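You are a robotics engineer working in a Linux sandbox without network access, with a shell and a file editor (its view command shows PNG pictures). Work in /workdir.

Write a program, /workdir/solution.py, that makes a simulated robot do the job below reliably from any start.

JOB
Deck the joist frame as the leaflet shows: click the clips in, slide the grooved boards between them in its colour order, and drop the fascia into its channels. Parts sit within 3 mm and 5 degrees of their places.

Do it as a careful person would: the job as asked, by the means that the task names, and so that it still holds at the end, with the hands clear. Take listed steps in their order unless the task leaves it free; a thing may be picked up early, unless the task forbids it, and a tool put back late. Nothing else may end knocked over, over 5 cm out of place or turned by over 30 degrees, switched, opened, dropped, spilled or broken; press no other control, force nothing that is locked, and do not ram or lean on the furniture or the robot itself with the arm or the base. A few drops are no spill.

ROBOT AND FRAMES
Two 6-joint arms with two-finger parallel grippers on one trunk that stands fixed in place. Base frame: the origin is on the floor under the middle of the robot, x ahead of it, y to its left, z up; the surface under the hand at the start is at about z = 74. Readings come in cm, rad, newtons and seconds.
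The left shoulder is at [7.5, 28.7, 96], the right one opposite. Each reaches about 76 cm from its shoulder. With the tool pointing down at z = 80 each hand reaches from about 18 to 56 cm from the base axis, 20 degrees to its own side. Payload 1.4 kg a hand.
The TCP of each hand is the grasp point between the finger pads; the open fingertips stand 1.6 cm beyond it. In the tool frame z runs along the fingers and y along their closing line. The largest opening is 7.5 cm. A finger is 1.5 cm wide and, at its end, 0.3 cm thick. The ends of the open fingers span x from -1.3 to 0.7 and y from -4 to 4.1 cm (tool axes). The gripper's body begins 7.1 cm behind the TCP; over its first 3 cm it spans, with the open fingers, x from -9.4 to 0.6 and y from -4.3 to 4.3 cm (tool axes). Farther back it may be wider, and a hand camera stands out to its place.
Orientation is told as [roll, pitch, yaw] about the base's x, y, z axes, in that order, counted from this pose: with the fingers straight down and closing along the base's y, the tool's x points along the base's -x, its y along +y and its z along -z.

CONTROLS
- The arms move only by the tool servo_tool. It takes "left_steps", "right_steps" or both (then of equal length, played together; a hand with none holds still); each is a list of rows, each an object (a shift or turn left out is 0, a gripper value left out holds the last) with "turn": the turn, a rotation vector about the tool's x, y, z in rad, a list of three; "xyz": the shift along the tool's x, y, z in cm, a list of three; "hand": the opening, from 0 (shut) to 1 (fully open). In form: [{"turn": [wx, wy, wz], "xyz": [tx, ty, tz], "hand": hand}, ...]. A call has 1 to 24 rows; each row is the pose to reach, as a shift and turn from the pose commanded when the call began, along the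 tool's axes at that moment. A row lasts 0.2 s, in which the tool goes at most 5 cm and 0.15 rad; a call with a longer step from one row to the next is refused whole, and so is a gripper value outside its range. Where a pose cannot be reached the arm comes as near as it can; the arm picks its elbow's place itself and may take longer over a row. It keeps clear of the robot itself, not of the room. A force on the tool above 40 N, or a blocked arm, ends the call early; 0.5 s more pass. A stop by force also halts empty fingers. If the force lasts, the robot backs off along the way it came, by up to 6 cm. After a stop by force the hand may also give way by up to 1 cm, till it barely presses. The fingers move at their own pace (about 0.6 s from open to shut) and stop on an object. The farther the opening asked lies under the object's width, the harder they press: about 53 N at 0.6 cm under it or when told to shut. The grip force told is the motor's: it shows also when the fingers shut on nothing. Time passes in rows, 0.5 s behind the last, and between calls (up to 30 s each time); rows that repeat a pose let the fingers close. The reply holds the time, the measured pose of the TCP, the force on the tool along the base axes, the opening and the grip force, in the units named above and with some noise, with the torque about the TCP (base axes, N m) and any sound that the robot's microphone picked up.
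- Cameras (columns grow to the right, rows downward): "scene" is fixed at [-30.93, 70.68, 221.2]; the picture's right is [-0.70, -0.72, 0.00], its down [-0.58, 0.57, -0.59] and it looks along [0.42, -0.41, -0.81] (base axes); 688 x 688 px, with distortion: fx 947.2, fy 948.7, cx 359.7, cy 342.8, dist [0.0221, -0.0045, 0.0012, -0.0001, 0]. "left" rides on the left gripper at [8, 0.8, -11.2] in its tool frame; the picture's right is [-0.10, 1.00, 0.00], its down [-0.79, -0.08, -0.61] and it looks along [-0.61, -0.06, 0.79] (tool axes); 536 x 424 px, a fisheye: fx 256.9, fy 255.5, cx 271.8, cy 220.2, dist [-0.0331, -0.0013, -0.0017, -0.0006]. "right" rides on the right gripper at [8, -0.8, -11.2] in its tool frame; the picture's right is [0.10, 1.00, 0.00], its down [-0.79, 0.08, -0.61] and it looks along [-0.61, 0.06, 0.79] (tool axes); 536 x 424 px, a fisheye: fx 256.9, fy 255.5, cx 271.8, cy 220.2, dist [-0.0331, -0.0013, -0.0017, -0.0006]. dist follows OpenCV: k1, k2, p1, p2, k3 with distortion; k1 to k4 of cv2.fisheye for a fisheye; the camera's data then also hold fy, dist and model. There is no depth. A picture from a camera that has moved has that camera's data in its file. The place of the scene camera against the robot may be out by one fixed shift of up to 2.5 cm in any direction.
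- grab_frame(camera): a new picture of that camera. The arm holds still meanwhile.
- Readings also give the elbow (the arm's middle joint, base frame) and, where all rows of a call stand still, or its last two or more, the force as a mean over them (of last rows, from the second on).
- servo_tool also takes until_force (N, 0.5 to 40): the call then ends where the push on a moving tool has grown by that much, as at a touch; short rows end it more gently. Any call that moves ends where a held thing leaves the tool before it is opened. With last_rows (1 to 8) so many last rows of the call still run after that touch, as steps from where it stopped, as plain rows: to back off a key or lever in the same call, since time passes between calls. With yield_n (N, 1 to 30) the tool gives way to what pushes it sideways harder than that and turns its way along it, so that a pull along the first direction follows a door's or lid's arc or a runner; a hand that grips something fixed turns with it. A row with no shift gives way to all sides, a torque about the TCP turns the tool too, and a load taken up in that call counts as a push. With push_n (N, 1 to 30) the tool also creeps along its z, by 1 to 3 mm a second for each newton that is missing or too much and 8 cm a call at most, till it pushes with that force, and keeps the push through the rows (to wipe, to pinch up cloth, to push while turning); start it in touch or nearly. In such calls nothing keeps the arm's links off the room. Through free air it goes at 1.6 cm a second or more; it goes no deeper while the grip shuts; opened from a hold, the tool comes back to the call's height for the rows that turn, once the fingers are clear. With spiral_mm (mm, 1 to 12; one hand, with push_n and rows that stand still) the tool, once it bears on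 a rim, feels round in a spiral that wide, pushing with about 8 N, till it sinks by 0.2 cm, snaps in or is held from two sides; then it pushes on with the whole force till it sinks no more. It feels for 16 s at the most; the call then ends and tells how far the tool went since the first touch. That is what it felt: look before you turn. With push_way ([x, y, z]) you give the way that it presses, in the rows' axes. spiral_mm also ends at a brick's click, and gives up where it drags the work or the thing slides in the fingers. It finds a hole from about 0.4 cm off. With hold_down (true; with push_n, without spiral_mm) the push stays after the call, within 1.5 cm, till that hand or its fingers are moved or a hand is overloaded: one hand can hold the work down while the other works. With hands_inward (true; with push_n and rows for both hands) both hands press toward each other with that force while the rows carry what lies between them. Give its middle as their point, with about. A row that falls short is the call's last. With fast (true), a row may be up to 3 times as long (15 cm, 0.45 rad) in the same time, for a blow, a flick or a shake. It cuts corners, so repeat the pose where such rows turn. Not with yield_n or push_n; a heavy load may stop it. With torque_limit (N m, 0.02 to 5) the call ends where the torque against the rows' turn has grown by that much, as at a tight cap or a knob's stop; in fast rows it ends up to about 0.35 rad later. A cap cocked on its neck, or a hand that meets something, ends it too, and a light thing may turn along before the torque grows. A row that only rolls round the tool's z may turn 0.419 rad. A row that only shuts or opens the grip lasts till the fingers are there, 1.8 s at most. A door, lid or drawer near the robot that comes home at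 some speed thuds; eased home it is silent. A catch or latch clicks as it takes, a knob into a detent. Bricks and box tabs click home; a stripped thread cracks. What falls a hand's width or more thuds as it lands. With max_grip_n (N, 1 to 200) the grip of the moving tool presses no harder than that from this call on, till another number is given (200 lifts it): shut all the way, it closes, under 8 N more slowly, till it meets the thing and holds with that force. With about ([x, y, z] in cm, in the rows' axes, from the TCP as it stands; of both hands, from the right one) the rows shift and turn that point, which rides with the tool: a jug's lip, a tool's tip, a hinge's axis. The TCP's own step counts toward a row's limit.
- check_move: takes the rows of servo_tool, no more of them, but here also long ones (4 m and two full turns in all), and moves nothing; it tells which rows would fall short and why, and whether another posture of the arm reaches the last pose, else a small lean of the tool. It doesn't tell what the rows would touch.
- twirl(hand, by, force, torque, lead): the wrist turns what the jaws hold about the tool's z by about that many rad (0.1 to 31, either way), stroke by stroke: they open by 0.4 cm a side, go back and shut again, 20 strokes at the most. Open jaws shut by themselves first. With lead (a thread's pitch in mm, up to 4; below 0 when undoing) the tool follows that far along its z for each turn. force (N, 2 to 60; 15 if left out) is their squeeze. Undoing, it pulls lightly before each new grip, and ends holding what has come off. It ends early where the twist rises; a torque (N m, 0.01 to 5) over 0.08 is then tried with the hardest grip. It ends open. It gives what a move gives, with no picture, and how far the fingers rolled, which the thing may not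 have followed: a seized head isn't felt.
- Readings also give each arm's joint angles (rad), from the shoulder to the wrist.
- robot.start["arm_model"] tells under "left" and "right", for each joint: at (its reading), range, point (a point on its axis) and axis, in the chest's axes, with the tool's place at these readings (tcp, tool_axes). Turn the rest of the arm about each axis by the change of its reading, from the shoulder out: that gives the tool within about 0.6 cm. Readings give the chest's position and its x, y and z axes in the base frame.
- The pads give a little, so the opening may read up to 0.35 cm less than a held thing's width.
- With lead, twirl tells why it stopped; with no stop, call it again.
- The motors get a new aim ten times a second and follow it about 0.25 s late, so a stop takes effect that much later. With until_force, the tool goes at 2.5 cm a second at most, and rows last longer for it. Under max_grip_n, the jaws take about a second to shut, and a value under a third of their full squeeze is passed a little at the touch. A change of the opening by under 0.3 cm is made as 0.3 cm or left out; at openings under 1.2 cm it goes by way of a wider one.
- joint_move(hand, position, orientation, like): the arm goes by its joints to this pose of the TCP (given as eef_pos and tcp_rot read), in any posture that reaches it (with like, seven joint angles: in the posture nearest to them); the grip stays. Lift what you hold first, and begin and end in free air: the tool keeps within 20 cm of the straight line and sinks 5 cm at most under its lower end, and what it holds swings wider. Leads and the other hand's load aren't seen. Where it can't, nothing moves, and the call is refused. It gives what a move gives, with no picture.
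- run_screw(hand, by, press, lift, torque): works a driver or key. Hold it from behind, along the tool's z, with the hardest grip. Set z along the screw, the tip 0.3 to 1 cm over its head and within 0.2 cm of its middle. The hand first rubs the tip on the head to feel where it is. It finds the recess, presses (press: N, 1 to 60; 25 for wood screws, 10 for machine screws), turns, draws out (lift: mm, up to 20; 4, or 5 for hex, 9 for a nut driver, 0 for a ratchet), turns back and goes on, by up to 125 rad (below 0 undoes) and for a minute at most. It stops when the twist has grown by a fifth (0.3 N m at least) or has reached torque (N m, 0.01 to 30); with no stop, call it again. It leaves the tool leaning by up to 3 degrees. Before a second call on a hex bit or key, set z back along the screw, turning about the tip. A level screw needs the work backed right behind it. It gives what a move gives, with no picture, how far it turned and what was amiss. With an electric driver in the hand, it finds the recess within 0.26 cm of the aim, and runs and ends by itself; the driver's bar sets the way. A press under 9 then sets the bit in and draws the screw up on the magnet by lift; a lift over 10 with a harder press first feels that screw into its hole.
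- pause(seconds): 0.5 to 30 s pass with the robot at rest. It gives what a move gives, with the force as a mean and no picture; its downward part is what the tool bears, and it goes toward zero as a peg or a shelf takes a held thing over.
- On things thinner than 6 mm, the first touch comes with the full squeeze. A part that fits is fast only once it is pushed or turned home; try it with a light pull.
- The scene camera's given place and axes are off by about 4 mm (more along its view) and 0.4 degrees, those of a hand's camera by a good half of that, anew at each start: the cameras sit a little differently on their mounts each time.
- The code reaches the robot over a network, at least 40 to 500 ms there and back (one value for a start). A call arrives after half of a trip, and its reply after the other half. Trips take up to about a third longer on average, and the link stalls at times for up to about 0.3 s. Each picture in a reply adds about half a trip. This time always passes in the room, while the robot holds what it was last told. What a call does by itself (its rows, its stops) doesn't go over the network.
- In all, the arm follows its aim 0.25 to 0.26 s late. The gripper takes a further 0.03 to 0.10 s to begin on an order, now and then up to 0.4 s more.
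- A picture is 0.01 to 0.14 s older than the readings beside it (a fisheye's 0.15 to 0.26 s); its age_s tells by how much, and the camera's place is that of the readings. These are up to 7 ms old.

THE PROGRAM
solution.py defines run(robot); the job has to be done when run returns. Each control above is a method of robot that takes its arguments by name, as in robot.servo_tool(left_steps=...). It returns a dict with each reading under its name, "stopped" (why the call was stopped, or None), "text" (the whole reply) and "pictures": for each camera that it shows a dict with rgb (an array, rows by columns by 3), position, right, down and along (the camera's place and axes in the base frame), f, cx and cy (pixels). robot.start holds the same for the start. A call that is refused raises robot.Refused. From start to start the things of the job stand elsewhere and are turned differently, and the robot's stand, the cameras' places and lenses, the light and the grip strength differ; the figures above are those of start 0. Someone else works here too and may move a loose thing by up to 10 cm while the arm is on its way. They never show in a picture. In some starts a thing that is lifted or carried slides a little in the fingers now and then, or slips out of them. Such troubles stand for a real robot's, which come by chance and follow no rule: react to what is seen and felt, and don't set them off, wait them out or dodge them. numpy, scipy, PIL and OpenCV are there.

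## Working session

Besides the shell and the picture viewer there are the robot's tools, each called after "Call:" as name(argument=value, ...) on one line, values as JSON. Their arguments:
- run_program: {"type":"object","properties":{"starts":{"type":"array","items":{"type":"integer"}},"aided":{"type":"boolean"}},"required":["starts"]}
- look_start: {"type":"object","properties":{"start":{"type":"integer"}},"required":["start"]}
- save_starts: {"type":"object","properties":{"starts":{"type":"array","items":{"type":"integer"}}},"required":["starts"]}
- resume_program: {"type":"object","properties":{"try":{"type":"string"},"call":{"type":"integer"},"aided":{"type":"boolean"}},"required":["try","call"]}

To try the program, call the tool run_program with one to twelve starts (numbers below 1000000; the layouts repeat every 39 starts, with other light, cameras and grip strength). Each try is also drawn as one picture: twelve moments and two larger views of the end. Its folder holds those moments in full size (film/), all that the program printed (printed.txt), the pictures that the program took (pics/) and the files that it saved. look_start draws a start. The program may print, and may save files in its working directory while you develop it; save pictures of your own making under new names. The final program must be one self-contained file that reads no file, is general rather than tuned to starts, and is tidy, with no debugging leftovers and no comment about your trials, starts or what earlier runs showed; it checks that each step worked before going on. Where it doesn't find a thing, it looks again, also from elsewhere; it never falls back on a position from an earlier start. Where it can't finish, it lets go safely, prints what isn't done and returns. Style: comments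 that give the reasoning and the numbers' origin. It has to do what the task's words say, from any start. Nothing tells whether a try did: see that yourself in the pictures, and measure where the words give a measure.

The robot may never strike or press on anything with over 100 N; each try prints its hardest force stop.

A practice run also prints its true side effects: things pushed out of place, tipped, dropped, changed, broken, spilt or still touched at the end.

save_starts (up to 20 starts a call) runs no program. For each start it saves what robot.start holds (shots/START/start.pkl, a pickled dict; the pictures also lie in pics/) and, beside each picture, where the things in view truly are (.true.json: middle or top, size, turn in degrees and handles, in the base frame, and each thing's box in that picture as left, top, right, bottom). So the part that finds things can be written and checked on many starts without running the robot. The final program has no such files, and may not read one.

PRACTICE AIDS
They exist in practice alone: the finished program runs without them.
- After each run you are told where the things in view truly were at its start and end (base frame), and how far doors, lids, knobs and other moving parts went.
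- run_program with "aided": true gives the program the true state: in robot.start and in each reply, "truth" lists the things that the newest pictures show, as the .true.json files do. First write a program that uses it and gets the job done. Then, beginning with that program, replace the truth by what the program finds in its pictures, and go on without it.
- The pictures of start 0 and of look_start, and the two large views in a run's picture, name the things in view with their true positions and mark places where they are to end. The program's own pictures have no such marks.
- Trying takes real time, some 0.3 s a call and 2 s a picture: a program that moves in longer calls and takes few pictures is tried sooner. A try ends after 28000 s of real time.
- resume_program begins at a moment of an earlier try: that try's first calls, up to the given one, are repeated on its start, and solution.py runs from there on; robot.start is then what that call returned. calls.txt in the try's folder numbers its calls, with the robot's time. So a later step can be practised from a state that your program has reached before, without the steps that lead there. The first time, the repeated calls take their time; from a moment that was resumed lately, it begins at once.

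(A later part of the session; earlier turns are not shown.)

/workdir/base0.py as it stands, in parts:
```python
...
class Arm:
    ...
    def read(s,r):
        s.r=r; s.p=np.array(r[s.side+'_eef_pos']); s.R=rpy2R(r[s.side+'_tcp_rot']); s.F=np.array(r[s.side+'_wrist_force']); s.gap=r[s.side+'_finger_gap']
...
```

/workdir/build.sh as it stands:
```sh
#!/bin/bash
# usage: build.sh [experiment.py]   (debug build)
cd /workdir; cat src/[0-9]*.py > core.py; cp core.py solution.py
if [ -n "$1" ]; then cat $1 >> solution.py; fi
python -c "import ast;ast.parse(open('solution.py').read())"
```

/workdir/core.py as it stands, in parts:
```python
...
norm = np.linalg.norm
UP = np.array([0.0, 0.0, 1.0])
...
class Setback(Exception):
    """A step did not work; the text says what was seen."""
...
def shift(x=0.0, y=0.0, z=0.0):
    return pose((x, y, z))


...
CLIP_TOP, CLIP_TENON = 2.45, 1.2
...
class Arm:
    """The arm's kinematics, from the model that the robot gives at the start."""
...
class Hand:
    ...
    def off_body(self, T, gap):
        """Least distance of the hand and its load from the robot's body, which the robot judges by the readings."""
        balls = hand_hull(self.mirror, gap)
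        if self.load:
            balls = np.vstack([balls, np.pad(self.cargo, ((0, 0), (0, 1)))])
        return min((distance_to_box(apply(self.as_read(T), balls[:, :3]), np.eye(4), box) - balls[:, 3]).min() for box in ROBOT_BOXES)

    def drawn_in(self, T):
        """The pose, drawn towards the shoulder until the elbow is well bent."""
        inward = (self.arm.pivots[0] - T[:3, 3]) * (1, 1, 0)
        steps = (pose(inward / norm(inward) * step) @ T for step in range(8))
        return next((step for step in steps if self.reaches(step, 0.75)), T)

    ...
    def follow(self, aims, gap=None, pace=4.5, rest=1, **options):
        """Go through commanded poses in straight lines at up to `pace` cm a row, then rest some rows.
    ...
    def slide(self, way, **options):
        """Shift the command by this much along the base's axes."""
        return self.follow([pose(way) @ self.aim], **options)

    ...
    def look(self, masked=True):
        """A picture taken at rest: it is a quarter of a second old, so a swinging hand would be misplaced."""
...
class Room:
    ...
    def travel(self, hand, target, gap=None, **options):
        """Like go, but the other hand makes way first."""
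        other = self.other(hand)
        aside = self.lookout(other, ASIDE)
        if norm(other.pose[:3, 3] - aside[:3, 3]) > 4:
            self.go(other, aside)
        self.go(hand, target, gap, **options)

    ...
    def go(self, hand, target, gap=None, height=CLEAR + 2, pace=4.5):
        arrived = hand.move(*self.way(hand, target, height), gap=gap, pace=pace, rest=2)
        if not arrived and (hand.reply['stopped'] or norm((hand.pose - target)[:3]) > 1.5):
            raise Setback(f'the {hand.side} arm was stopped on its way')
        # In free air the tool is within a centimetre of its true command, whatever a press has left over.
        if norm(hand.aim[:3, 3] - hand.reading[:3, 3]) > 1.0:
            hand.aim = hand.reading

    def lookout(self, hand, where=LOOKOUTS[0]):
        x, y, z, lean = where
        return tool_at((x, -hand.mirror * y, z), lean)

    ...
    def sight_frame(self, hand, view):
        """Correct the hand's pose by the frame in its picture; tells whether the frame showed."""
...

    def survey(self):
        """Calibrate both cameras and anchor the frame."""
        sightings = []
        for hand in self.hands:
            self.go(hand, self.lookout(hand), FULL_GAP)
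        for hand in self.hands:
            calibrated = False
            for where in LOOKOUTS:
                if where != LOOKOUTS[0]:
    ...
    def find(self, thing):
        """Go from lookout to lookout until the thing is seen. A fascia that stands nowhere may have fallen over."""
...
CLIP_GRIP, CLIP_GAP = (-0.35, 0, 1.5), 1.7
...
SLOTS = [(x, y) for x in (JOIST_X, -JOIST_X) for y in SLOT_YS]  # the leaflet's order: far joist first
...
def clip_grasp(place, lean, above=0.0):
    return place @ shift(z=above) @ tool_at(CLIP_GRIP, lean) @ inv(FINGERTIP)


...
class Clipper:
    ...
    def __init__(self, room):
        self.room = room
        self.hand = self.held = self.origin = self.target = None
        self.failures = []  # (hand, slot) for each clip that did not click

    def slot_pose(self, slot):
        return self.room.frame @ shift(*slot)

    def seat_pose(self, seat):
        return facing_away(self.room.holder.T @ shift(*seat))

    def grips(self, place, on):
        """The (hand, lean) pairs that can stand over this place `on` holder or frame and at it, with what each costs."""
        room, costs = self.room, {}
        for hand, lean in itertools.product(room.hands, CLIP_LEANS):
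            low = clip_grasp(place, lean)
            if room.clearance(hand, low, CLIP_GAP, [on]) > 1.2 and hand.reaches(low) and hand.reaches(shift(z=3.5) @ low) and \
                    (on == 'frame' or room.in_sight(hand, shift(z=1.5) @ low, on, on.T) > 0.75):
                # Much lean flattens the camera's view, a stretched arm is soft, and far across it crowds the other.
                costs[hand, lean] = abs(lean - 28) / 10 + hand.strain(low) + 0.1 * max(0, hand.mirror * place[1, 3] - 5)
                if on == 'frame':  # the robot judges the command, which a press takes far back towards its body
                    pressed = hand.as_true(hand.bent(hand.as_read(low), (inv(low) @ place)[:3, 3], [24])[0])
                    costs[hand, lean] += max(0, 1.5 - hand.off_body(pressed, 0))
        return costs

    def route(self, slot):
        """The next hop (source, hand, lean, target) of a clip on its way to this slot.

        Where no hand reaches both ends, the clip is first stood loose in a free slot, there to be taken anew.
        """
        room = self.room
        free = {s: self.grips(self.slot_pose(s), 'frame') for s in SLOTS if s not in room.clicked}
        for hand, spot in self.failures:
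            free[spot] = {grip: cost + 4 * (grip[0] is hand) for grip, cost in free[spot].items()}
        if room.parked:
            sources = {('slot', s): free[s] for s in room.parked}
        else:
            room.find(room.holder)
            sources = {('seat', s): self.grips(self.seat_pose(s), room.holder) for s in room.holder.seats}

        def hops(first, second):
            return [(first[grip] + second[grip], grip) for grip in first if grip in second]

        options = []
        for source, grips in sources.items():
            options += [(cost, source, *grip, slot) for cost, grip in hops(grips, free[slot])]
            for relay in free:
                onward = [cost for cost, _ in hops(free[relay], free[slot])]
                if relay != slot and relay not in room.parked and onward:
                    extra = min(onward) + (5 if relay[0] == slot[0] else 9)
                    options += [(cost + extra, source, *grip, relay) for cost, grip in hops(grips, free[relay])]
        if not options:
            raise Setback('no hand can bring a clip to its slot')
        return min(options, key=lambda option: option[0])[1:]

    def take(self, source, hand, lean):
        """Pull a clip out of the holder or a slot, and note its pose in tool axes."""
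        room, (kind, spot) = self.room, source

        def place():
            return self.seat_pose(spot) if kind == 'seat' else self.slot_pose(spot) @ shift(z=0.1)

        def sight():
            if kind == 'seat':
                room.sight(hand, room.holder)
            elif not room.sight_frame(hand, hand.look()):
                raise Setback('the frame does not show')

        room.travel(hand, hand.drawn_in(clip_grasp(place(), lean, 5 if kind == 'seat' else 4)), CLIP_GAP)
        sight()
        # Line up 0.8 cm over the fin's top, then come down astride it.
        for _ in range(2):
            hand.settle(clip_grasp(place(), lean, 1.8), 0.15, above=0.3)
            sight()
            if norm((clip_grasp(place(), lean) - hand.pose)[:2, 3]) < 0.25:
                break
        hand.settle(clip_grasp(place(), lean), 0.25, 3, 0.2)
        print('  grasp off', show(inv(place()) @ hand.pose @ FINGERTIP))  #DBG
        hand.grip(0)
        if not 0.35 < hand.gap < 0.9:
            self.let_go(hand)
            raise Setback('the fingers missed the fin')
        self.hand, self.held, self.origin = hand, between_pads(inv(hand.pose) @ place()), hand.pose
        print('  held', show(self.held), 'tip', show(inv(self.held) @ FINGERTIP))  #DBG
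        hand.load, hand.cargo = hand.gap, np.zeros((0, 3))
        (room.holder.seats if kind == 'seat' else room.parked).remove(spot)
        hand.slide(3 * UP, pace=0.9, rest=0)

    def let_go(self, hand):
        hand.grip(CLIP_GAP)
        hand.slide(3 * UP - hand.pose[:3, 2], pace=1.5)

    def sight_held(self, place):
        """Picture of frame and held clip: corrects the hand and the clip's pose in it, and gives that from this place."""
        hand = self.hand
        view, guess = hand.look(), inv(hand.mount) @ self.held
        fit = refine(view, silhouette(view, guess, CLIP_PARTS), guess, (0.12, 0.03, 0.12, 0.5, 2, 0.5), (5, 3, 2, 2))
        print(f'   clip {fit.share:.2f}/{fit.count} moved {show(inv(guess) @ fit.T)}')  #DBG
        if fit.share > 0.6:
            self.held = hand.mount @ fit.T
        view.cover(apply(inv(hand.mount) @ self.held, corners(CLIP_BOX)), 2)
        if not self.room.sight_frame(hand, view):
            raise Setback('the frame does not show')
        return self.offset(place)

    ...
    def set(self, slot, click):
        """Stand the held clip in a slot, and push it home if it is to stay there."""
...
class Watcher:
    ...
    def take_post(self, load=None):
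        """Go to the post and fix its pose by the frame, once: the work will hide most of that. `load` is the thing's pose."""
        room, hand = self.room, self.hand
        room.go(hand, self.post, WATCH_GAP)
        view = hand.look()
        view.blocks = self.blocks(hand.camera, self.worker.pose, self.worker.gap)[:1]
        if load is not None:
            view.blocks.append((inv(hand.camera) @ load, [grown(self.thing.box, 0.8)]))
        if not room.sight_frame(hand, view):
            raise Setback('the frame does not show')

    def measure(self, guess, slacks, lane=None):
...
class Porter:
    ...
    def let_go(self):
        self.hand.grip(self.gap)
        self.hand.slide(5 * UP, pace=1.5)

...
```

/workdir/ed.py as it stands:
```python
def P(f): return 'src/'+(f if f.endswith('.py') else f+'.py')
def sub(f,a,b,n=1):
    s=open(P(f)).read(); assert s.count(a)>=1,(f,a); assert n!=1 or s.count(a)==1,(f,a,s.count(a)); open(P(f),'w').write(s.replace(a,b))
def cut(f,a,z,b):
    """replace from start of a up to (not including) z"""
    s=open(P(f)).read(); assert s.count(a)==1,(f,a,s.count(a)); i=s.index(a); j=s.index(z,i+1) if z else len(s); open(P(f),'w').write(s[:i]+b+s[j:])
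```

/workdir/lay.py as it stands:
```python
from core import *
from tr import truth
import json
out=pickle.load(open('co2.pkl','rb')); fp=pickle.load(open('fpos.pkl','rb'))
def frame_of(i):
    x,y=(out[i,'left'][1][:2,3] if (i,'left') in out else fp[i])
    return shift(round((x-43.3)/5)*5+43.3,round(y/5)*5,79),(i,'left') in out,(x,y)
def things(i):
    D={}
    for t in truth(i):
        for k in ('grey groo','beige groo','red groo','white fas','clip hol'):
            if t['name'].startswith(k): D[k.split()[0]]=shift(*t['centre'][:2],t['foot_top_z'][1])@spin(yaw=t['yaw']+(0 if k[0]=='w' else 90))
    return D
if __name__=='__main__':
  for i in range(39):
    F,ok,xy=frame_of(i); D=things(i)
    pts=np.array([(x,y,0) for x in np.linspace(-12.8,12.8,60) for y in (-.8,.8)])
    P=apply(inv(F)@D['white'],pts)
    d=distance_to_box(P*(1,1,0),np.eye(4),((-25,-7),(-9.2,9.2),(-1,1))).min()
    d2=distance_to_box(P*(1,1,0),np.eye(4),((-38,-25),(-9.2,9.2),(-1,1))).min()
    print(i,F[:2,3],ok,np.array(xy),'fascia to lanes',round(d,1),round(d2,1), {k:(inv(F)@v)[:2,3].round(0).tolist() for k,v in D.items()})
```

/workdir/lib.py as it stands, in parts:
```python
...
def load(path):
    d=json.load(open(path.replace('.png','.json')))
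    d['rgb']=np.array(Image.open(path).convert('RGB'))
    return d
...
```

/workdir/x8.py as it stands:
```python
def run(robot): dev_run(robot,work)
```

View /workdir/v/a.png

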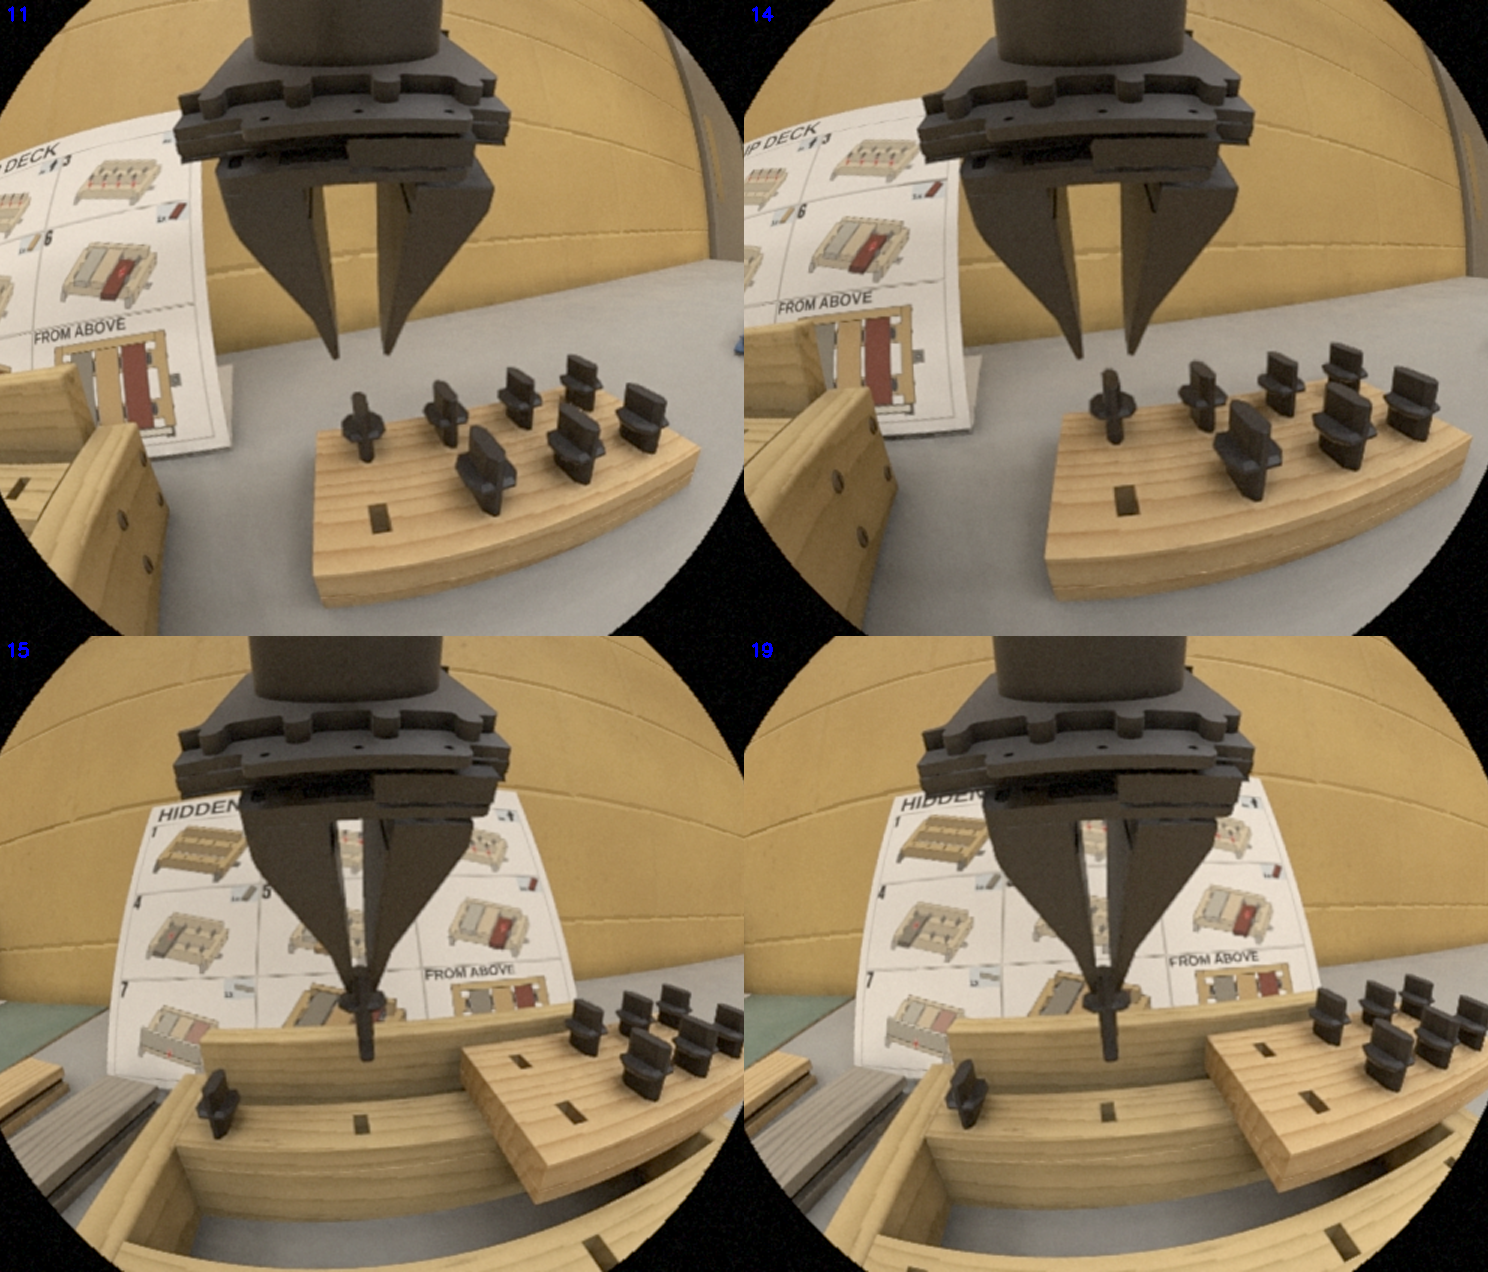

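```bash
cd /workdir && cat > s7.py <<'E'
import glob,re
seen=set(); n=set()
for f in sorted(glob.glob('runs/*/trace.txt')):
    L=open(f).read().split('\n'); last=''; st=f.split('start')[1][:-10]; hops=0
    if any(l.startswith('HOP') for l in L): n.add(st)
    for i,l in enumerate(L):
        if l.startswith(('HOP','FETCH','RELOCATE')): last=l; hops+=1; k=i
        if l.startswith('Setback') and 'slipped' in l:
            print(f[5:-10],hops,last[:44],'+%d'%sum(' t=' in x for x in L[k:i]),'|',L[i-1][3:60] if ' t=' in L[i-1] else L[i-2][3:60])
print(len(n))
E
python s7.py
```

```text
020_start3 2 FETCH fascia right 3 (0.0, 0) (0.0, 0) +9 | r t=43.7 n=4 at [ 23.75 -26.45  83.82] lag [ 0.19 -0.13 -
023_start21 12 FETCH beige board left 1 (np.float64(2.39005 +8 | l t=466.6 n=22 at [53.29 27.56 85.77] lag [29.26 32.61  1
031_start12 14 RELOCATE grey board left 5 3.452875263399214 +10 | l t=562.4 n=13 at [60.71 27.94 85.77] lag [11.53  2.17  6
031_start4 14 FETCH beige board left 4 (np.float64(1.17673 +9 | l t=537.3 n=22 at [55.65 42.76 85.52] lag [27.31 32.85  1
036_start47 12 RELOCATE fascia right 3 2.860586948036958 [- +12 | r t=550.6 n=12 at [ 34.99 -22.09  84.02] lag [-0.42 -0.48
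037_start57 13 FETCH fascia right 3 (0.0, 0) (np.float64(0. +6 | r t=726.5 n=4 at [ 29.67 -27.97  83.93] lag [-0.49 -0.16 
037_start66 16 FETCH fascia right 3 (0.0, 0) (np.float64(0. +6 | r t=807.0 n=4 at [ 37.49 -21.7   83.68] lag [ 0.13  0.02 
038_start10 4 HOP ('slot', (-5.0, -9.6)) left 45 (5.0, 3.2 +8 | l t=143.8 n=11 at [61.97  8.08 88.44] lag [-0.41 -0.08  1
038_start10 17 FETCH beige board left 5 (0.3, 0) (0.3, 0) +7 | l t=734.9 n=20 at [53.31 33.46 86.19] lag [19.99 28.38  1
038_start18 12 FETCH beige board left 2 (np.float64(2.24196 +12 | l t=565.5 n=21 at [54.86 33.83 84.95] lag [26.12 33.96  0
038_start9 14 FETCH grey board left 0 (np.float64(5.137023 +6 | l t=490.3 n=15 at [41.97 34.53 85.51] lag [18.02 13.29  1
039_start78 15 FETCH beige board left 2 (np.float64(1.34681 +9 | l t=608.3 n=20 at [52.13 36.82 86.15] lag [23.06 31.78  1
039_start78 17 FETCH red board left 2 (1.2, 0) (np.float64( +7 | l t=716.6 n=18 at [31.42 28.43 86.47] lag [ 2.57 29.79  2
039_start78 19 FETCH fascia right 5 (1.0, 0) (np.float64(1. +9 | r t=824.5 n=10 at [ 35.05 -21.39  91.72] lag [-7.39 -2.27
039_start80 9 RELOCATE fascia right 3 1.2908910769939042 [ +7 | r t=356.1 n=11 at [ 26.83 -27.28  84.27] lag [-0.42 -0.37
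039_start85 16 RELOCATE fascia right 3 3.335007458599013 [- +8 | r t=687.6 n=12 at [ 29.11 -16.94  87.97] lag [-0.26  0.07
040_start78 18 FETCH red board left 2 (1.2, 0) (np.float64( +6 | l t=771.3 n=4 at [32.1  29.43 79.03] lag [ 0.68 -0.   -0.
048_start57 1 FETCH fascia left 3 (np.float64(3.6801907853 +7 | l t=348.2 n=15 at [41.43 -0.19 88.71] lag [  1.81 -11.97 
049_start3 1 FETCH fascia left 3 (np.float64(3.6801907853 +7 | l t=226.7 n=4 at [31.6   5.06 83.74] lag [-0.12 -0.05 -0.
051_start214 16 FETCH beige board left 2 (1.2, 0) (1.2, 0) +8 | l t=620.4 n=20 at [49.16 38.78 86.08] lag [ 9.73 15.99 -0
051_start217 5 HOP ('seat', (2.5, 5.7)) right 30 (-5.0, 9.6 +6 | r t=193.4 n=18 at [ 45.74 -22.53  87.12] lag [  8.16 -32.
052_start225 11 FETCH beige board left 0 (2.2, 0) (np.float6 +8 | l t=461.9 n=20 at [44.   42.02 78.66] lag [10.54 13.44 -8
052_start235 13 FETCH grey board left 3 (0.7, 0) (np.float64 +9 | l t=513.3 n=14 at [42.93 24.11 85.85] lag [ 3.53  3.61 -0
87
```

```bash
cd /workdir && cat src/20_vision.py
```

```text
# ---------------------------------------------------------------------------
# Seeing: the edges of a known shape are fitted to a hand camera's picture
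# ---------------------------------------------------------------------------

# Colour mixes in which a thing's top face stands out from its sides and the table.
WOOD = (1.0, 0.0, -0.45)
LIGHT = (0.5, 0.35, 0.15)
RED = (1.2, -1.0, -0.2)
WARM = (1.5, 0.0, -1.2)  # the grey board is as bright as the table, but a sixth richer in red against blue
HUE_WEIGHTS = np.float32([1, 2, 2])  # for the three parts of a shade
MID = 128.0              # pictures are scaled so that the table has this value in all three colours

# The table within the arms' reach, in cells as wide as two pixels are from a lookout.
CELL = 0.4
GRID = np.stack(np.meshgrid(np.arange(10, 85, CELL), np.arange(-58, 66, CELL), indexing='ij'), -1)


class View:
    """One fisheye picture, with a mask of the pixels that the hand does not cover."""

    def __init__(self, picture, table_colour):
        self.rgb = picture['rgb']
        self.colour = cv2.GaussianBlur(self.rgb * np.float32(MID / table_colour), (0, 0), 0.7)
        self.focal = np.array([picture['f'], picture['fy']])
        self.centre = np.array([picture['cx'], picture['cy']])
        self.dist = np.array(picture['dist'], float)
        self.free = np.zeros(self.rgb.shape[:2], np.uint8)
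        # The lens draws a disc of about one focal length in radius.
        cv2.circle(self.free, tuple(int(c) for c in self.centre), int(0.99 * picture['f']), 1, -1)
        self.free[:3] = self.free[-3:] = 0
        self.blocks = []  # (pose before the camera, boxes) of other things that may stand in the way

    def bend(self, angle):
        a2, k = angle * angle, self.dist
        return 1 + a2 * (k[0] + a2 * (k[1] + a2 * (k[2] + a2 * k[3])))

    def project(self, points):
        r = np.hypot(points[..., 0], points[..., 1]) + 1e-9
        angle = np.minimum(np.arctan2(r, points[..., 2]), 1.6)
        return points[..., :2] * (angle * self.bend(angle) / r)[..., None] * self.focal + self.centre

    def rays(self, pixels):
        xy = (np.asarray(pixels, float) - self.centre) / self.focal
        r = norm(xy, axis=-1, keepdims=True) + 1e-9
        angle = r
        for _ in range(6):
            angle = r / self.bend(angle)
        return np.concatenate([xy * np.sin(angle) / r, np.cos(angle)], axis=-1)

    def cover(self, points, margin=4):
        """Mask the convex outline of these points (camera frame) and a margin in pixels."""
        pairs = (points[:, None] + points[None]).reshape(-1, 3) / 2  # straight edges bulge in a fisheye
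        hull = cv2.convexHull(self.project(pairs).astype(np.int32))
        cv2.fillConvexPoly(self.free, hull, 0)
        cv2.polylines(self.free, [hull], True, 0, 2 * margin + 1)

    def sees(self, pixels):
        return sample(self.free, pixels, cv2.INTER_NEAREST) > 0

    def shows(self, points):
        """Which of these points (camera frame) are in sight."""
        seen = self.sees(self.project(points))
        for T, boxes in self.blocks:
            seen &= ~behind(apply(inv(T), points), inv(T)[:3, 3], boxes)
        return seen

    def mix(self, tint):
        return self.colour @ np.float32(tint)

    def from_above(self, image, camera, height):
        """The image laid onto GRID at this height, and which cells are in sight."""
        pixels = self.project(apply(inv(camera), np.dstack([GRID, np.full(GRID.shape[:2], height)])))
        return sample(image, pixels), self.sees(pixels)


def shade(colours):
    """Logs of green, red/green and green/blue, all 0 for the table."""
    red, green, blue = np.moveaxis(np.log(np.maximum(colours, 2) / MID), -1, 0)
    return np.stack([green, red - green, green - blue], -1)


def sample(image, pixels, how=cv2.INTER_LINEAR):
    flat = np.asarray(pixels, np.float32).reshape(-1, 2)
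    n = len(flat)
    grid = np.resize(flat, (n // 1000 + 1, 1000, 2))  # remap takes no side over 32767
    values = cv2.remap(image, grid, None, how).reshape((-1,) + image.shape[2:])[:n]
    return values.reshape(np.shape(pixels)[:-1] + image.shape[2:])


class Shape:
    """Sample points on a rigid thing's edges, and the boxes that can hide them.

    An edge is (start, end, bright, count); `bright` points from the edge into
    the side that looks brighter in `tint`.
    """

    def __init__(self, edges, tint, solids=()):
        points, along, bright = [], [], []
        for a, b, side, count in edges:
            a, b = np.array(a, float), np.array(b, float)
            for t in (np.arange(count) + 0.5) / count:
                points.append(a + t * (b - a))
                along.append((b - a) / norm(b - a))
                bright.append(side)
        self.points, self.along, self.bright = np.array(points), np.array(along), np.array(bright, float)
        self.tint, self.solids = tint, list(solids)
        self.tints = np.tile(tint, (len(points), 1))  # per sample, for edges that show in another mix

    def only(self, keep):
        self.points, self.along, self.bright, self.tints = (a[keep] for a in (self.points, self.along, self.bright, self.tints))
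        return self

    def outline(self, view, T):
        """Pixels of the samples, their normals towards the bright side, and which are in sight."""
        pixels = view.project(apply(T, self.points))
        along = view.project(apply(T, self.points + 0.02 * self.along)) - pixels
        normals = along[:, ::-1] * [-1, 1] / (norm(along, axis=1, keepdims=True) + 1e-9)
        side = view.project(apply(T, self.points + 0.02 * self.bright)) - pixels
        normals *= np.sign((normals * side).sum(1, keepdims=True) + 1e-12)
        return pixels, normals, view.shows(apply(T, self.points)) & ~behind(self.points, inv(T)[:3, 3], self.solids)


def silhouette(view, T, parts, spacing=0.12):
    """The outline of a dark thing made of convex parts, as it shows from about this pose."""
    flats = [view.project(apply(T, part)).astype(np.float32) for part in parts]
    hulls = [cv2.convexHull(flat, returnPoints=False).ravel() for flat in flats]
    eye, edges = inv(T)[:3, 3], []
    for part, hull in zip(parts, hulls):
        for a, b in zip(part[hull], part[np.roll(hull, 1)]):
            out = np.cross(b - a, a - eye)
            out *= np.sign(out @ (a - part.mean(0))) / norm(out)
            # Blur rounds the corners, so the last millimetre at either end is left out.
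            length = norm(np.cross(b - a, a - eye)) / norm(a - eye)
            if length > 0.25:
                trim = (b - a) * 0.08 / length
                edges.append((a + trim, b - trim, out, max(1, round((length - 0.16) / spacing))))
    shape = Shape(edges, LIGHT)
    outside = view.project(apply(T, shape.points + 0.08 * shape.bright))
    keep = [all(cv2.pointPolygonTest(flat[hull], tuple(pixel), False) < 0 for flat, hull in zip(flats, hulls))
            for pixel in outside]
    return shape.only(keep)


def behind(points, eye, boxes):
    """Which points are hidden from the eye by one of the boxes (shrunk so their own edges show)."""
    way = eye - points
    way[np.abs(way) < 1e-9] = 1e-9
    hidden = np.zeros(len(points), bool)
    for box in boxes:
        low, high = np.array(box, float).T
        a, b = (low + 0.03 - points) / way, (high - 0.03 - points) / way
        enter, leave = np.minimum(a, b).max(1), np.maximum(a, b).min(1)
        hidden |= (leave > np.maximum(enter, 0)) & (enter < 1)
    return hidden


def edge_offsets(image, tints, pixels, normals, reach, weak=0.06):
    """Offset in pixels along each normal to the clearest dark-to-bright step, and whether there is one."""
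    steps = np.arange(-reach - 1.5, reach + 1.51, 0.5)
    across = normals[:, ::-1] * [-1.2, 1.2]
    lines = pixels[:, None] + steps[None, :, None] * normals[:, None]
    colours = sum(sample(image, lines + k * across[:, None], cv2.INTER_CUBIC) for k in (-1, 0, 1)) / 3
    profile = (colours * tints[:, None]).sum(2)
    rise, steps = profile[:, 4:] - profile[:, :-4], steps[2:-2]
    mid = rise[:, 1:-1]
    peaks = (mid >= rise[:, :-2]) & (mid >= rise[:, 2:]) & (mid > weak * (np.abs(profile[:, 3:-3]) + 25))
    merit = np.where(peaks, np.sqrt(np.abs(mid)) * np.exp(-0.5 * (steps[1:-1] / reach) ** 2), 0)
    rows, k = np.arange(len(pixels)), merit.argmax(1) + 1
    a, b, c = rise[rows, k - 1], rise[rows, k], rise[rows, k + 1]
    return steps[k] + 0.25 * (a - c) / np.minimum(a - 2 * b + c, -1e-6), merit.max(1) > 0


def nudged(T, step):
    return T @ pose(step[:3], turned(step[3:]))


class Fit:
    """A shape's pose in the camera frame; `share` of the `count` samples in sight lie on an edge."""

    def __init__(self, T, share, count):
        self.T, self.share, self.count = T, share, count

    def hits(self):
        return self.share * self.count

    def merit(self):
        """A sample off the edges weighs twice as much against it, or a part half out of sight would be drawn into the picture."""
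        return (3 * self.share - 2) * self.count


def refine(view, shape, guess, slack, reaches=(6, 4, 3, 2, 2), start=None):
    """Gauss-Newton fit of a pose to the picture's edges.

    `slack` holds the expected errors of the guess along (cm) and about
    (degrees) the shape's own axes; they settle what the edges leave open.
    """
    prior = 1 / np.r_[slack[:3], np.radians(slack[3:])] ** 2
    T = guess if start is None else start
    for reach in reaches:
        pixels, normals, seen = shape.outline(view, T)
        offsets, found = edge_offsets(view.colour, shape.tints, pixels, normals, reach)
        slope = np.stack([((view.project(apply(T, shape.points + 0.01 * axis)) - pixels) * normals).sum(1) / 0.01
                          for axis in np.eye(3)], 1)
        J = np.hstack([slope, np.cross(shape.points, slope)])
        drift = inv(guess) @ T
        drift = np.r_[drift[:3, 3], rotvec(drift)]
        step = np.zeros(6)
        for scale in (reach, reach / 2, reach / 4, reach / 4):
            # Edges are good to about 0.5 px; far outliers count next to nothing.
            weight = (seen & found) / (1 + ((offsets - J @ step) / scale) ** 2) ** 2 / 0.5 ** 2
            step = np.linalg.solve(J.T @ (weight[:, None] * J) + np.diag(prior), J.T @ (weight * offsets) - prior * drift)
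        T = nudged(T, step)
    hits = seen & found & (np.abs(offsets - J @ step) < 0.9)
    return Fit(T, hits.sum() / max(seen.sum(), 1), int(seen.sum()))


def search(view, shape, guess, slack, radius=24, starts=1):
    """Like refine, but first slides the outline over the picture by up to `radius` pixels.

    Further starts are drawn from the slack, for guesses that are off in scale or turn too.
    """
    tints, kinds = np.unique(shape.tints, axis=0, return_inverse=True)
    images = [cv2.GaussianBlur(view.mix(tint), (0, 0), 1.5) for tint in tints]
    slopes = [np.dstack(np.gradient(image)[::-1]) / (np.abs(image)[..., None] + 25) * view.free[..., None] for image in images]
    span = np.arange(-radius, radius + 1, 2.0)
    slides = np.stack(np.meshgrid(span, span), -1).reshape(-1, 2)
    draws = np.random.default_rng(0).normal(size=(starts, 6)) * np.r_[slack[:3], np.radians(slack[3:])]
    draws[0] = 0
    fits = []
    for draw in draws:
        T = nudged(guess, draw)
        pixels, normals, seen = shape.outline(view, T)
        if seen.sum() < 8:
            continue
        merit = 0
        for kind, slope in enumerate(slopes):
            own = seen & (kinds.ravel() == kind)
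            merit += np.tanh((sample(slope, pixels[own] + slides[:, None]) * normals[own]).sum(2) / 0.04).sum(1)
        pixels = pixels[seen]
        slide = slides[np.argmax(merit * (1 - 0.1 * (slides ** 2).sum(1) / radius ** 2))]
        before, after = view.rays(pixels.mean(0)), view.rays(pixels.mean(0) + slide)
        T = pose((after - before) * norm(apply(T, shape.points[seen].mean(0)))) @ T
        fits.append(refine(view, shape, guess, slack, (8, 6, 4, 3, 2, 2), T))
    return max(fits, key=Fit.hits, default=Fit(guess, 0.0, 0))


def box_outline(thing, T):
    """The edges of a box-shaped thing that show when it stands like this before the camera."""
    size, groove = thing.size, thing.groove
    half, axes, edges = np.array(size) / 2 - thing.inset, np.eye(3), []
    middle = -size[2] / 2 * axes[2]
    eye = inv(T)[:3, 3] - middle
    for a, b, c in ((0, 1, 2), (0, 2, 1), (1, 2, 0)):
        for sa, sb in ((1, 1), (1, -1), (-1, 1), (-1, -1)):
            spot, run = sa * half[a] * axes[a] + sb * half[b] * axes[b], (half[c] - 0.15) * axes[c]
            way = eye - spot
            # How wide the two faces look (rad; below 0 when turned away). One of under 4 px blurs into its edge.
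            widths = np.array([sa * way[a] * size[b], sb * way[b] * size[a]]) / (way @ way)
            if widths.max() > 0 and not 0 < widths.min() < 0.015:
                inward = np.cross(run, way) / norm(np.cross(run, way))
                edges.append((middle + spot - run, middle + spot + run, inward * np.sign(-inward @ spot), int(np.clip(4 * size[c], 6, 45))))
    if (abs(eye[1]) - half[1]) * size[2] / (eye @ eye) > 0.03:
        side, end = np.sign(eye[1]) * half[1], half[0] - 0.15
        edges += [((-end, side, z), (end, side, z), (0, 0, lip), 25) for z, lip in zip(groove, (-1, 1))]
    return Shape(edges, LIGHT)


def track(view, thing, guess, slack):
    """Fit a box against any background: its edges are where its own hue gives way to any other colour.

    Poses are drawn from the slack, then ever closer round the best ones, and the last are refined.
    """
    def own(shades):
        # The hue of its top, give or take 0.2. On its sides that deepens, and the wood's glow makes it yellower.
        off = shades[..., 1:] - np.clip(shades[..., 1:], thing.colour[1:], 2.5 * thing.colour[1:] + (0, 0.5))
        return np.exp(-(norm(off, axis=-1) / 0.27) ** 4)

    spread, draw = np.r_[slack[:3], np.radians(slack[3:])], np.random.default_rng(0).normal
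    shape, best = box_outline(thing, guess), np.zeros((1, 6))
    _, normals, seen = shape.outline(view, guess)
    blocked = ~seen & view.sees(view.project(apply(guess, shape.points)))
    for scale, width, keep in ((1, 4, 40), (0.4, 3, 20), (0.2, 2.5, 10), (0.1, 2, 4)):
        shades = cv2.GaussianBlur(shade(view.colour), (0, 0), width / 3)
        tries = np.vstack([best, np.resize(best, (2000, 6)) + scale * draw(size=(2000, 6))])
        moves = tries * spread
        pixels = view.project(apply(guess, shape.points @ turned(moves[:, 3:]).transpose(0, 2, 1) + moves[:, None, :3]))
        inside, outside = (sample(shades, pixels + way * normals) for way in (width, -width))
        steps = np.tanh(norm((inside - outside) * HUE_WEIGHTS, axis=-1) / 0.2) * own(inside)
        # A sample out of sight counts like a doubtful edge, and a far-fetched pose has to be clearly better.
        merit = np.where(view.sees(pixels) & ~blocked, steps, 0.5).mean(1)
        best = tries[np.argsort(0.004 * (tries ** 2).sum(1) - merit)[:keep]]
    fits = []
    for move in best * spread:
        T = nudged(guess, move)
        for reaches in ((3, 2), (2, 2)):
            shape = box_outline(thing, T)
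            pixels, normals, _ = shape.outline(view, T)
            inside, outside = (sample(view.colour, pixels + way * normals) for way in (2.5, -2.5))
            change = inside - outside
            change = 3 * change - 2 * change.mean(1, keepdims=True)  # hue counts threefold: grain and shadows leave it alone
            distinct = (norm((shade(inside) - shade(outside)) * HUE_WEIGHTS, axis=1) > 0.05) & (own(shade(inside)) > 0.3)
            shape.tints = distinct[:, None] * change / (norm(change, axis=1, keepdims=True) + 1e-9)
            fit = refine(view, shape, guess, slack, reaches, T)
            T = fit.T
        fits.append(fit)
    return max(fits, key=Fit.hits)


def sweep(view, camera, height, shape, yaws, cues=(), keep=1):
    """Level poses anywhere on the table at which the shape's top edges show best, with their merits.

    A cue is a rating of colours, and points at one height on the thing whose colours it should rate highly.
    """
    top, seen = view.from_above(view.mix(shape.tint), camera, height)
    top = cv2.GaussianBlur(top, (0, 0), 1.0)
    slope = np.dstack(np.gradient(top)) / (np.abs(top)[..., None] + 25)
    slope *= (cv2.erode(seen.astype(np.uint8), np.ones((3, 3))) / (norm(slope, axis=2) + 0.03))[..., None]
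    on_top = np.abs(shape.points[:, 2]) < 0.01
    points, inward = shape.points[on_top], shape.bright[on_top]
    reach = int(norm(points, axis=1).max() / CELL) + 2

    def summed(image, spots, weights):
        kernel = np.zeros((2 * reach + 1, 2 * reach + 1), np.float32)
        np.add.at(kernel, tuple(np.round(spots[:, :2] / CELL).astype(int).T + reach), weights)
        return cv2.filter2D(image.astype(np.float32), -1, kernel, borderType=cv2.BORDER_CONSTANT) / len(spots)

    cues = [(np.multiply(*view.from_above(rate(view.colour).astype(np.float32), camera, height + spots[0, 2])), spots)
            for rate, spots in cues]
    merits = []
    for yaw in yaws:
        T, merit = spin(yaw=yaw), 0
        for axis in (0, 1):
            merit += summed(slope @ T[:2, axis], apply(T, points), inward[:, axis])
        for ratings, spots in cues:
            merit = np.maximum(merit, 0) * summed(ratings, apply(T, spots), 1)
        merits.append(merit)
    best, which, found = np.max(merits, 0), np.argmax(merits, 0), []
    for _ in range(keep):
        cell = np.unravel_index(best.argmax(), best.shape)
        found.append((best[cell], shift(*GRID[cell], height) @ spin(yaw=yaws[which[cell]])))
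        best[norm(GRID - GRID[cell], axis=2) < 2] = -1
    return found
```

```bash
cd /workdir && grep -h "^Setback" runs/03[6-9]*/trace.txt runs/040*/trace.txt runs/05*/trace.txt | cut -c1-90 | sort | uniq -c | sort -rn; grep -l "does not show" runs/03[6-9]*/trace.txt runs/040*/trace.txt runs/05*/trace.txt; grep -h "arm error" runs/052*/trace.txt | tr -d '[]' | awk '{print $4,$5}' | tr '\n' ';'; python s4.py | tail -12
```

```text
     12 Setback: no hand can bring a clip to its slot.
     10 Setback: what the left hand held has slipped out.
      9 Setback: the fascia is nowhere to be seen.
      7 Setback: what the right hand held has slipped out.
      6 Setback: the red board stops short of the back stop.
      6 Setback: the beige board stops short of the back stop.
      6 Setback: no hand can move the fascia to a better place.
      6 Setback: a clip has come unclicked.
      5 Setback: the frame does not show.
      5 Setback: the beige board is not where it was.
      4 Setback: the right arm was stopped on its way.
      4 Setback: the right arm does not reach that far.
      4 Setback: the grey board is not where it was.
      4 Setback: the fingers do not get astride the red board.
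      4 Setback: the clip holder has been moved.
      4 Setback: the clip does not find its slot.
      3 Setback: the red board is not where it was.
      3 Setback: the grey board has been moved.
      2 Setback: the red board does not go between the clips.
      2 Setback: the left arm was stopped on its way.
      2 Setback: the fingers missed the fin.
      2 Setback: the fascia does not enter its channels.
      1 Setback: the fascia is not where it was.
      1 Setback: the fascia does not show in the fingers.
      1 Setback: the clip holder is not where it was.
runs/036_start62/trace.txt
runs/052_start226/trace.txt
-0.14 -0.19;-0.23 -0.16;0.66 -1.13;-0.23 0.01;-0.4 -0.12;0.09 -0.62;-0.12 -0.04;-0.24 -0.05;-0.27 -0.22;0.66 -0.13;0.38 0.31;0.89 -0.66;-0.04 0.24;-0.03 -0.03;-0.09 -0.08;-0.1 0.02;0.03 -0.2;0.29 -0.7;-0.11 0.01;0.19 -0.34;-0.26 0.18;-0.78 0.15;-0.67 0.13;-0.86 -0.36;1.52 -0.09;1.64 -0.15;0.56 0.52;-0.53 0.16;-0.79 0.19;-0.66 -0.05;-0.9 -0.21;-0.84 -0.25;-0.72 -0.47;3.5 9 11 pop 1.0 miss 0.0 nose z 0.28
('036_start62', 2.4, 2, -0.05, -0.05, 0.35, -2.29, 3.06, -0.08, 0, 1)
('040_start85', 4.1, 2, -0.09, 2.58, 0.66, -2.09, 3.69, 0.63, 1, 0)
('050_start206', 3.2, 2, -0.07, -0.27, 1.05, -1.96, 3.26, 1.02, 0, 1)
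('050_start207', 0, 0, 0.05, -1.91, 0.05, -1.91, 3.14, -0.26, 0, 1)
('050_start209', 3.0, 2, 0.14, 0.03, 0.51, -2.14, 3.58, 0.57, 1, 0)
('051_start212', 1.4, 1, 0.06, -0.44, 0.17, -1.15, 3.08, -0.22, 0, 1)
('051_start214', 2.7, 2, 0.17, 0.05, 0.56, -2.19, 3.63, 0.84, 1, 0)
('051_start214', 2.5, 1, 0.08, 0.72, 0.45, -1.7, 3.63, 0.64, 1, 0)
('051_start214', 2.7, 1, 0.16, 0.93, 0.39, -1.43, 3.71, 0.3, 1, 0)
('051_start220', 2.9, 2, 0.09, 0.24, 0.42, -1.51, 3.49, 0.43, 1, 0)
('052_start230', 2.2, 1, -0.25, 1.87, -0.05, 0.4, 3.24, 0.16, 0, 1)
```

```bash
cd /workdir && awk '/^FETCH grey/{n++} n>=1' runs/052_start224/trace.txt | grep -v "pic " | uniq | cut -c1-150 | sed -n 14,75p; grep -c "back out" runs/05[01]*/trace.txt | cut -d: -f2 | tr '\n' ' '
```

```text
   l t=544.5 n=3 at [41.17 32.44 76.01] lag [-0.66  0.27 -0.61] F [ 3.4  0.5 -0.1] gap 5.57/50  
   l t=546.3 n=4 at [40.65 32.37 78.06] lag [-1.18  0.2  -1.56] F [ 0.1  0.5 -2.4] gap 5.57/51  
CARRY grey board 10.5
   l t=550.3 n=15 at [30.92 25.97 85.76] lag [-0.65  0.4  -0.78] F [ 2.2 -0.4 -1.3] gap 5.57/51  
   l t=554.2 n=15 at [18.46 16.61 83.71] lag [-0.67  0.35 -0.33] F [-0.8 -0.2 -1.3] gap 5.57/51  
POST 0.069 apart 7.2 [ -2. -19.  17.] lean 20 yaw 40
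   r t=564.1 n=18 at [41.16 -3.   95.54] lag [-0.19 -0.27 -0.46] F [-1.2 -1.2 -0.7] gap 1.56/0  
   frame 0.95/214 offset [ 0.02 -0.46 -0.06] twist [ 1.87  2.12 -3.41]
   watch 0.82/154 off [ 1.24 -0.27 -0.05] [ 0.01 -0.83 -1.17]
  arm error [ 0.   -0.14 -0.19]
   l t=567.9 n=4 at [19.83 16.07 81.66] lag [-0.72  0.19 -0.29] F [-0.4 -0.8 -0.7] gap 5.57/51  
   watch 0.75/154 off [ 0.12 -0.06  0.05] [0.07 0.14 0.37]
   watch 0.75/154 off [ 0.12 -0.13  0.12] [0.05 0.68 0.9 ]
  nose [-7.24 -0.14  0.63] [0.25 0.25 0.44]
   l t=572.0 n=8 at [21.   16.05 80.32] lag [-0.65  0.17 -0.4 ] F [-0.7 -0.8 -0.9] gap 5.57/51  
   watch 0.79/133 off [-0.22 -0.01  0.04] [0.38 0.16 0.12]
   watch 0.88/143 off [-0.96 -0.36  0.4 ] [0.88 1.11 1.01]
  nose [-7.08 -0.31 -0.47] [1.13 1.36 1.57]
   l t=578.6 n=21 at [21.47 16.86 80.4 ] lag [-1.89  0.67 -0.46] F [-3.6  0.  -0.5] gap 5.57/51  
  nose [-6.7   0.37 -1.  ] [1.83 3.63 1.02]
! back out grey board [-6.7   0.37 -1.  ]
  nose [-6.7   0.37 -1.  ] [1.83 3.63 1.02]
   l t=581.6 n=10 at [19.25 16.35 81.14] lag [-0.8   0.47 -0.81] F [ 0.1  0.9 -1.7] gap 5.57/51  
   l t=583.1 n=3 at [20.68 16.61 81.17] lag [-0.88  0.27 -0.66] F [-0.6  1.  -1.2] gap 5.57/51  
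   l t=584.5 n=2 at [20.87 16.72 81.16] lag [-0.76  0.18 -0.5 ] F [-0.6  0.8 -0.8] gap 5.57/51  
   watch 0.82/146 off [-0.34 -0.   -0.14] [-0.79  0.36  0.07]
   watch 0.86/146 off [-0.35 -0.06 -0.08] [-1.27  0.35  0.05]
  nose [-7.53 -0.12  0.63] [-0.85  0.09  0.04]
   l t=588.7 n=9 at [22.05 16.84 80.31] lag [-0.96  0.3  -0.12] F [-2.2 -1.3  3.6] gap 5.57/51  
   watch 0.87/132 off [0.04 0.32 0.03] [-0.01 -2.29  0.18]
   watch 0.86/132 off [0.03 0.34 0.01] [-0.11 -3.12 -0.7 ]
  nose [-6.22  0.36  0.11] [-0.69 -2.09  0.25]
   l t=595.4 n=21 at [22.19 17.15 80.67] lag [-2.61  0.62 -0.09] F [-6.4 -0.1  3. ] gap 5.57/51  
  nose [-6.28  0.69 -1.07] [0.04 3.81 0.24]
! back out grey board [-6.28  0.69 -1.07]
  nose [-6.28  0.69 -1.07] [0.04 3.81 0.24]
   l t=598.5 n=11 at [20.37 16.74 81.01] lag [-0.76  0.2  -0.65] F [ 0.3  0.3 -2. ] gap 5.57/51  
   l t=599.9 n=2 at [20.97 16.62 81.38] lag [-0.81  0.3  -0.61] F [-1.8 -0.2 -0.5] gap 5.57/52  
   l t=601.3 n=2 at [21.13 16.43 81.34] lag [-0.69  0.25 -0.54] F [-0.7 -0.3 -0.6] gap 5.57/51  
   watch 0.91/138 off [-0.03  0.19  0.33] [ 0.26 -4.34  0.58]
   watch 0.94/138 off [-0.04  0.14  0.36] [ 0.11 -5.03 -0.09]
  nose [-7.05  0.2   1.7 ] [ 0.21 -4.83  0.62]
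   l t=604.2 n=2 at [21.03 16.48 81.38] lag [-0.65  0.33 -0.67] F [-1.7 -0.1 -0.8] gap 5.57/51  
   watch 0.81/135 off [ 0.06 -0.16  0.03] [-0.07 -0.54 -0.34]
   watch 0.83/136 off [ 0.04 -0.46  0.31] [-0.83 -0.45 -0.4 ]
  nose [-7.17 -0.08  0.67] [ 0.11 -0.9  -0.14]
   l t=608.3 n=8 at [22.22 16.31 80.67] lag [-0.48  0.16 -0.11] F [-1.1 -0.3  3. ] gap 5.57/51  
   watch 0.88/123 off [-0.07 -0.02  0.06] [-0.1  -0.15 -0.46]
   watch 0.91/122 off [-0.08 -0.05  0.08] [-0.28 -0.47 -0.82]
  nose [-6.04 -0.34  0.1 ] [-0.15 -1.28 -0.58]
   l t=615.1 n=21 at [23.93 16.48 80.93] lag [-0.53  0.35 -0.18] F [-4.9  2.   2.3] gap 5.57/51  
  nose [-4.37 -0.14 -0.01] [ 0.14  0.16 -0.52]
   l t=617.2 n=6 at [26.83 16.42 81.  ] lag [-0.63  0.28 -0.11] F [-0.3  0.3  2.3] gap 5.57/51  
  nose [-1.48 -0.21 -0.05] [ 0.02  0.56 -0.51]
   l t=619.5 n=6 at [29.77 16.38 80.99] lag [-0.69  0.24 -0.12] F [-2.5 -0.8  3. ] gap 5.57/51  
  nose [ 1.45 -0.25 -0.09] [-0.09  0.67 -0.51]
   watch 0.88/136 off [-0.04 -0.06  0.11] [ 0.24 -0.51 -0.15]
   watch 0.90/136 off [-0.05 -0.06  0.11] [ 0.46 -0.74 -0.4 ]
  nose [ 1.43 -0.32  0.1 ] [ 0.15  0.16 -0.66]
  miss [0. 0. 0.] [-0.17 -1.96  0.66]
   l t=622.5 n=3 at [29.75 16.33 80.82] lag [-0.64  0.27 -0.06] F [-2.4  0.7  3.4] gap 5.57/51  
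   watch 0.85/137 off [-0.02  0.08 -0.03] [-0.18 -0.32 -0.26]
1 1 0 0 0 0 1 1 0 3 0 0 0 0 3 0 0 0 2 0 2 0 0 0 
```

```bash
cd /workdir && cat > e1.py <<'E'
from ed import *
sub('60_clips','''        self.failures = []  # (hand, slot) for each clip that did not click
''','''        self.failures = []  # (hand, slot) for each clip that did not click, and (hand, seat) for each that would not come out
''')
sub('60_clips','''                    costs[hand, lean] += max(0, 1.5 - hand.off_body(pressed, 0))
''','''                    costs[hand, lean] += max(0, 1.5 - hand.off_body(pressed, 0))
                else:  # an arm that reaches far swerves as it rises, and drags the holder
                    costs[hand, lean] += 0.5 * max(0, norm(low[:3, 3] - hand.arm.pivots[1]) - 58)
                costs[hand, lean] += 4 * self.failures.count((hand, spot))
''')
sub('60_clips','''    def grips(self, place, on):
        """The (hand, lean) pairs that can stand over this place `on` holder or frame and at it, with what each costs."""
        room, costs = self.room, {}
''','''    def grips(self, spot):
        """The (hand, lean) pairs that can stand over this slot or seat and at it, with what each costs."""
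        room, costs = self.room, {}
        place, on = (self.slot_pose(spot), 'frame') if spot in SLOTS else (self.seat_pose(spot), room.holder)
''')
cut('60_clips','''        free = {s: self.grips(self.slot_pose(s), 'frame')''','''        def hops(''','''        free = {s: self.grips(s) for s in SLOTS if s not in room.clicked}
        if not room.parked:
            room.find(room.holder)
        sources = {s: self.grips(s) for s in room.parked or room.holder.seats}

''')
cut('60_clips','''    def take(self, source, hand, lean):''','''        sight()
        # Line up''','''    def take(self, spot, hand, lean):
        """Pull a clip out of the holder or a slot, and note its pose in tool axes."""
        room, parked = self.room, spot in SLOTS

        def place():
            return self.slot_pose(spot) @ shift(z=0.1) if parked else self.seat_pose(spot)

        def sight():
            return room.need_frame(hand, hand.look()) if parked else room.sight(hand, room.holder)

        room.travel(hand, hand.drawn_in(clip_grasp(place(), lean, 4 if parked else 5)), CLIP_GAP)
''')
sub('60_clips','''        (room.holder.seats if kind == 'seat' else room.parked).remove(spot)
        hand.slide(3 * UP, pace=0.9, rest=0)
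''','''        stock, low = room.parked if parked else room.holder.seats, hand.aim
        stock.remove(spot)
        hand.slide(3 * UP, pace=0.9, rest=0)
        if (hand.pose - self.origin)[2, 3] < CLIP_TENON:  # pulled further, it would take the holder along
            hand.follow([low], pace=0.9)
            self.let_go(hand)
            stock.append(spot)
            self.failures.append((hand, spot))
            raise Setback('the clip binds in its seat')
''')
sub('60_clips','''        if not self.room.sight_frame(hand, view):
            raise Setback('the frame does not show')
''','''        self.room.need_frame(hand, view)
''')
sub('65_watch','''        if not room.sight_frame(hand, view):
            raise Setback('the frame does not show')
''','''        room.need_frame(hand, view)
''')
sub('50_room','''    def survey(self):''','''    def need_frame(self, hand, view):
        """Where the frame must show and does not, the hand takes its bearings anew from its lookout, and the step starts over."""
        if not self.sight_frame(hand, view):
            self.go(hand, self.lookout(hand))
            self.sight_frame(hand, hand.look())
            raise Setback('the frame does not show')

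    def survey(self):''')
E
python e1.py && ./build.sh x8.py && python -c "
import pickle
exec(open('core.py').read())
s=pickle.load(open('shots/4/start.pkl','rb'))
print(Arm(s,'left').pivots)"; grep -n "Clipper\|clipper\|grips" plan.py | head
```

```text
[[  6.01  30.01  91.9 ]
 [  7.51  28.69  95.99]
 [ 11.37  25.29 121.89]
 [ 30.29   8.66 123.01]
 [ 33.28   6.03 115.63]
 [ 30.31   8.62 112.08]]
```

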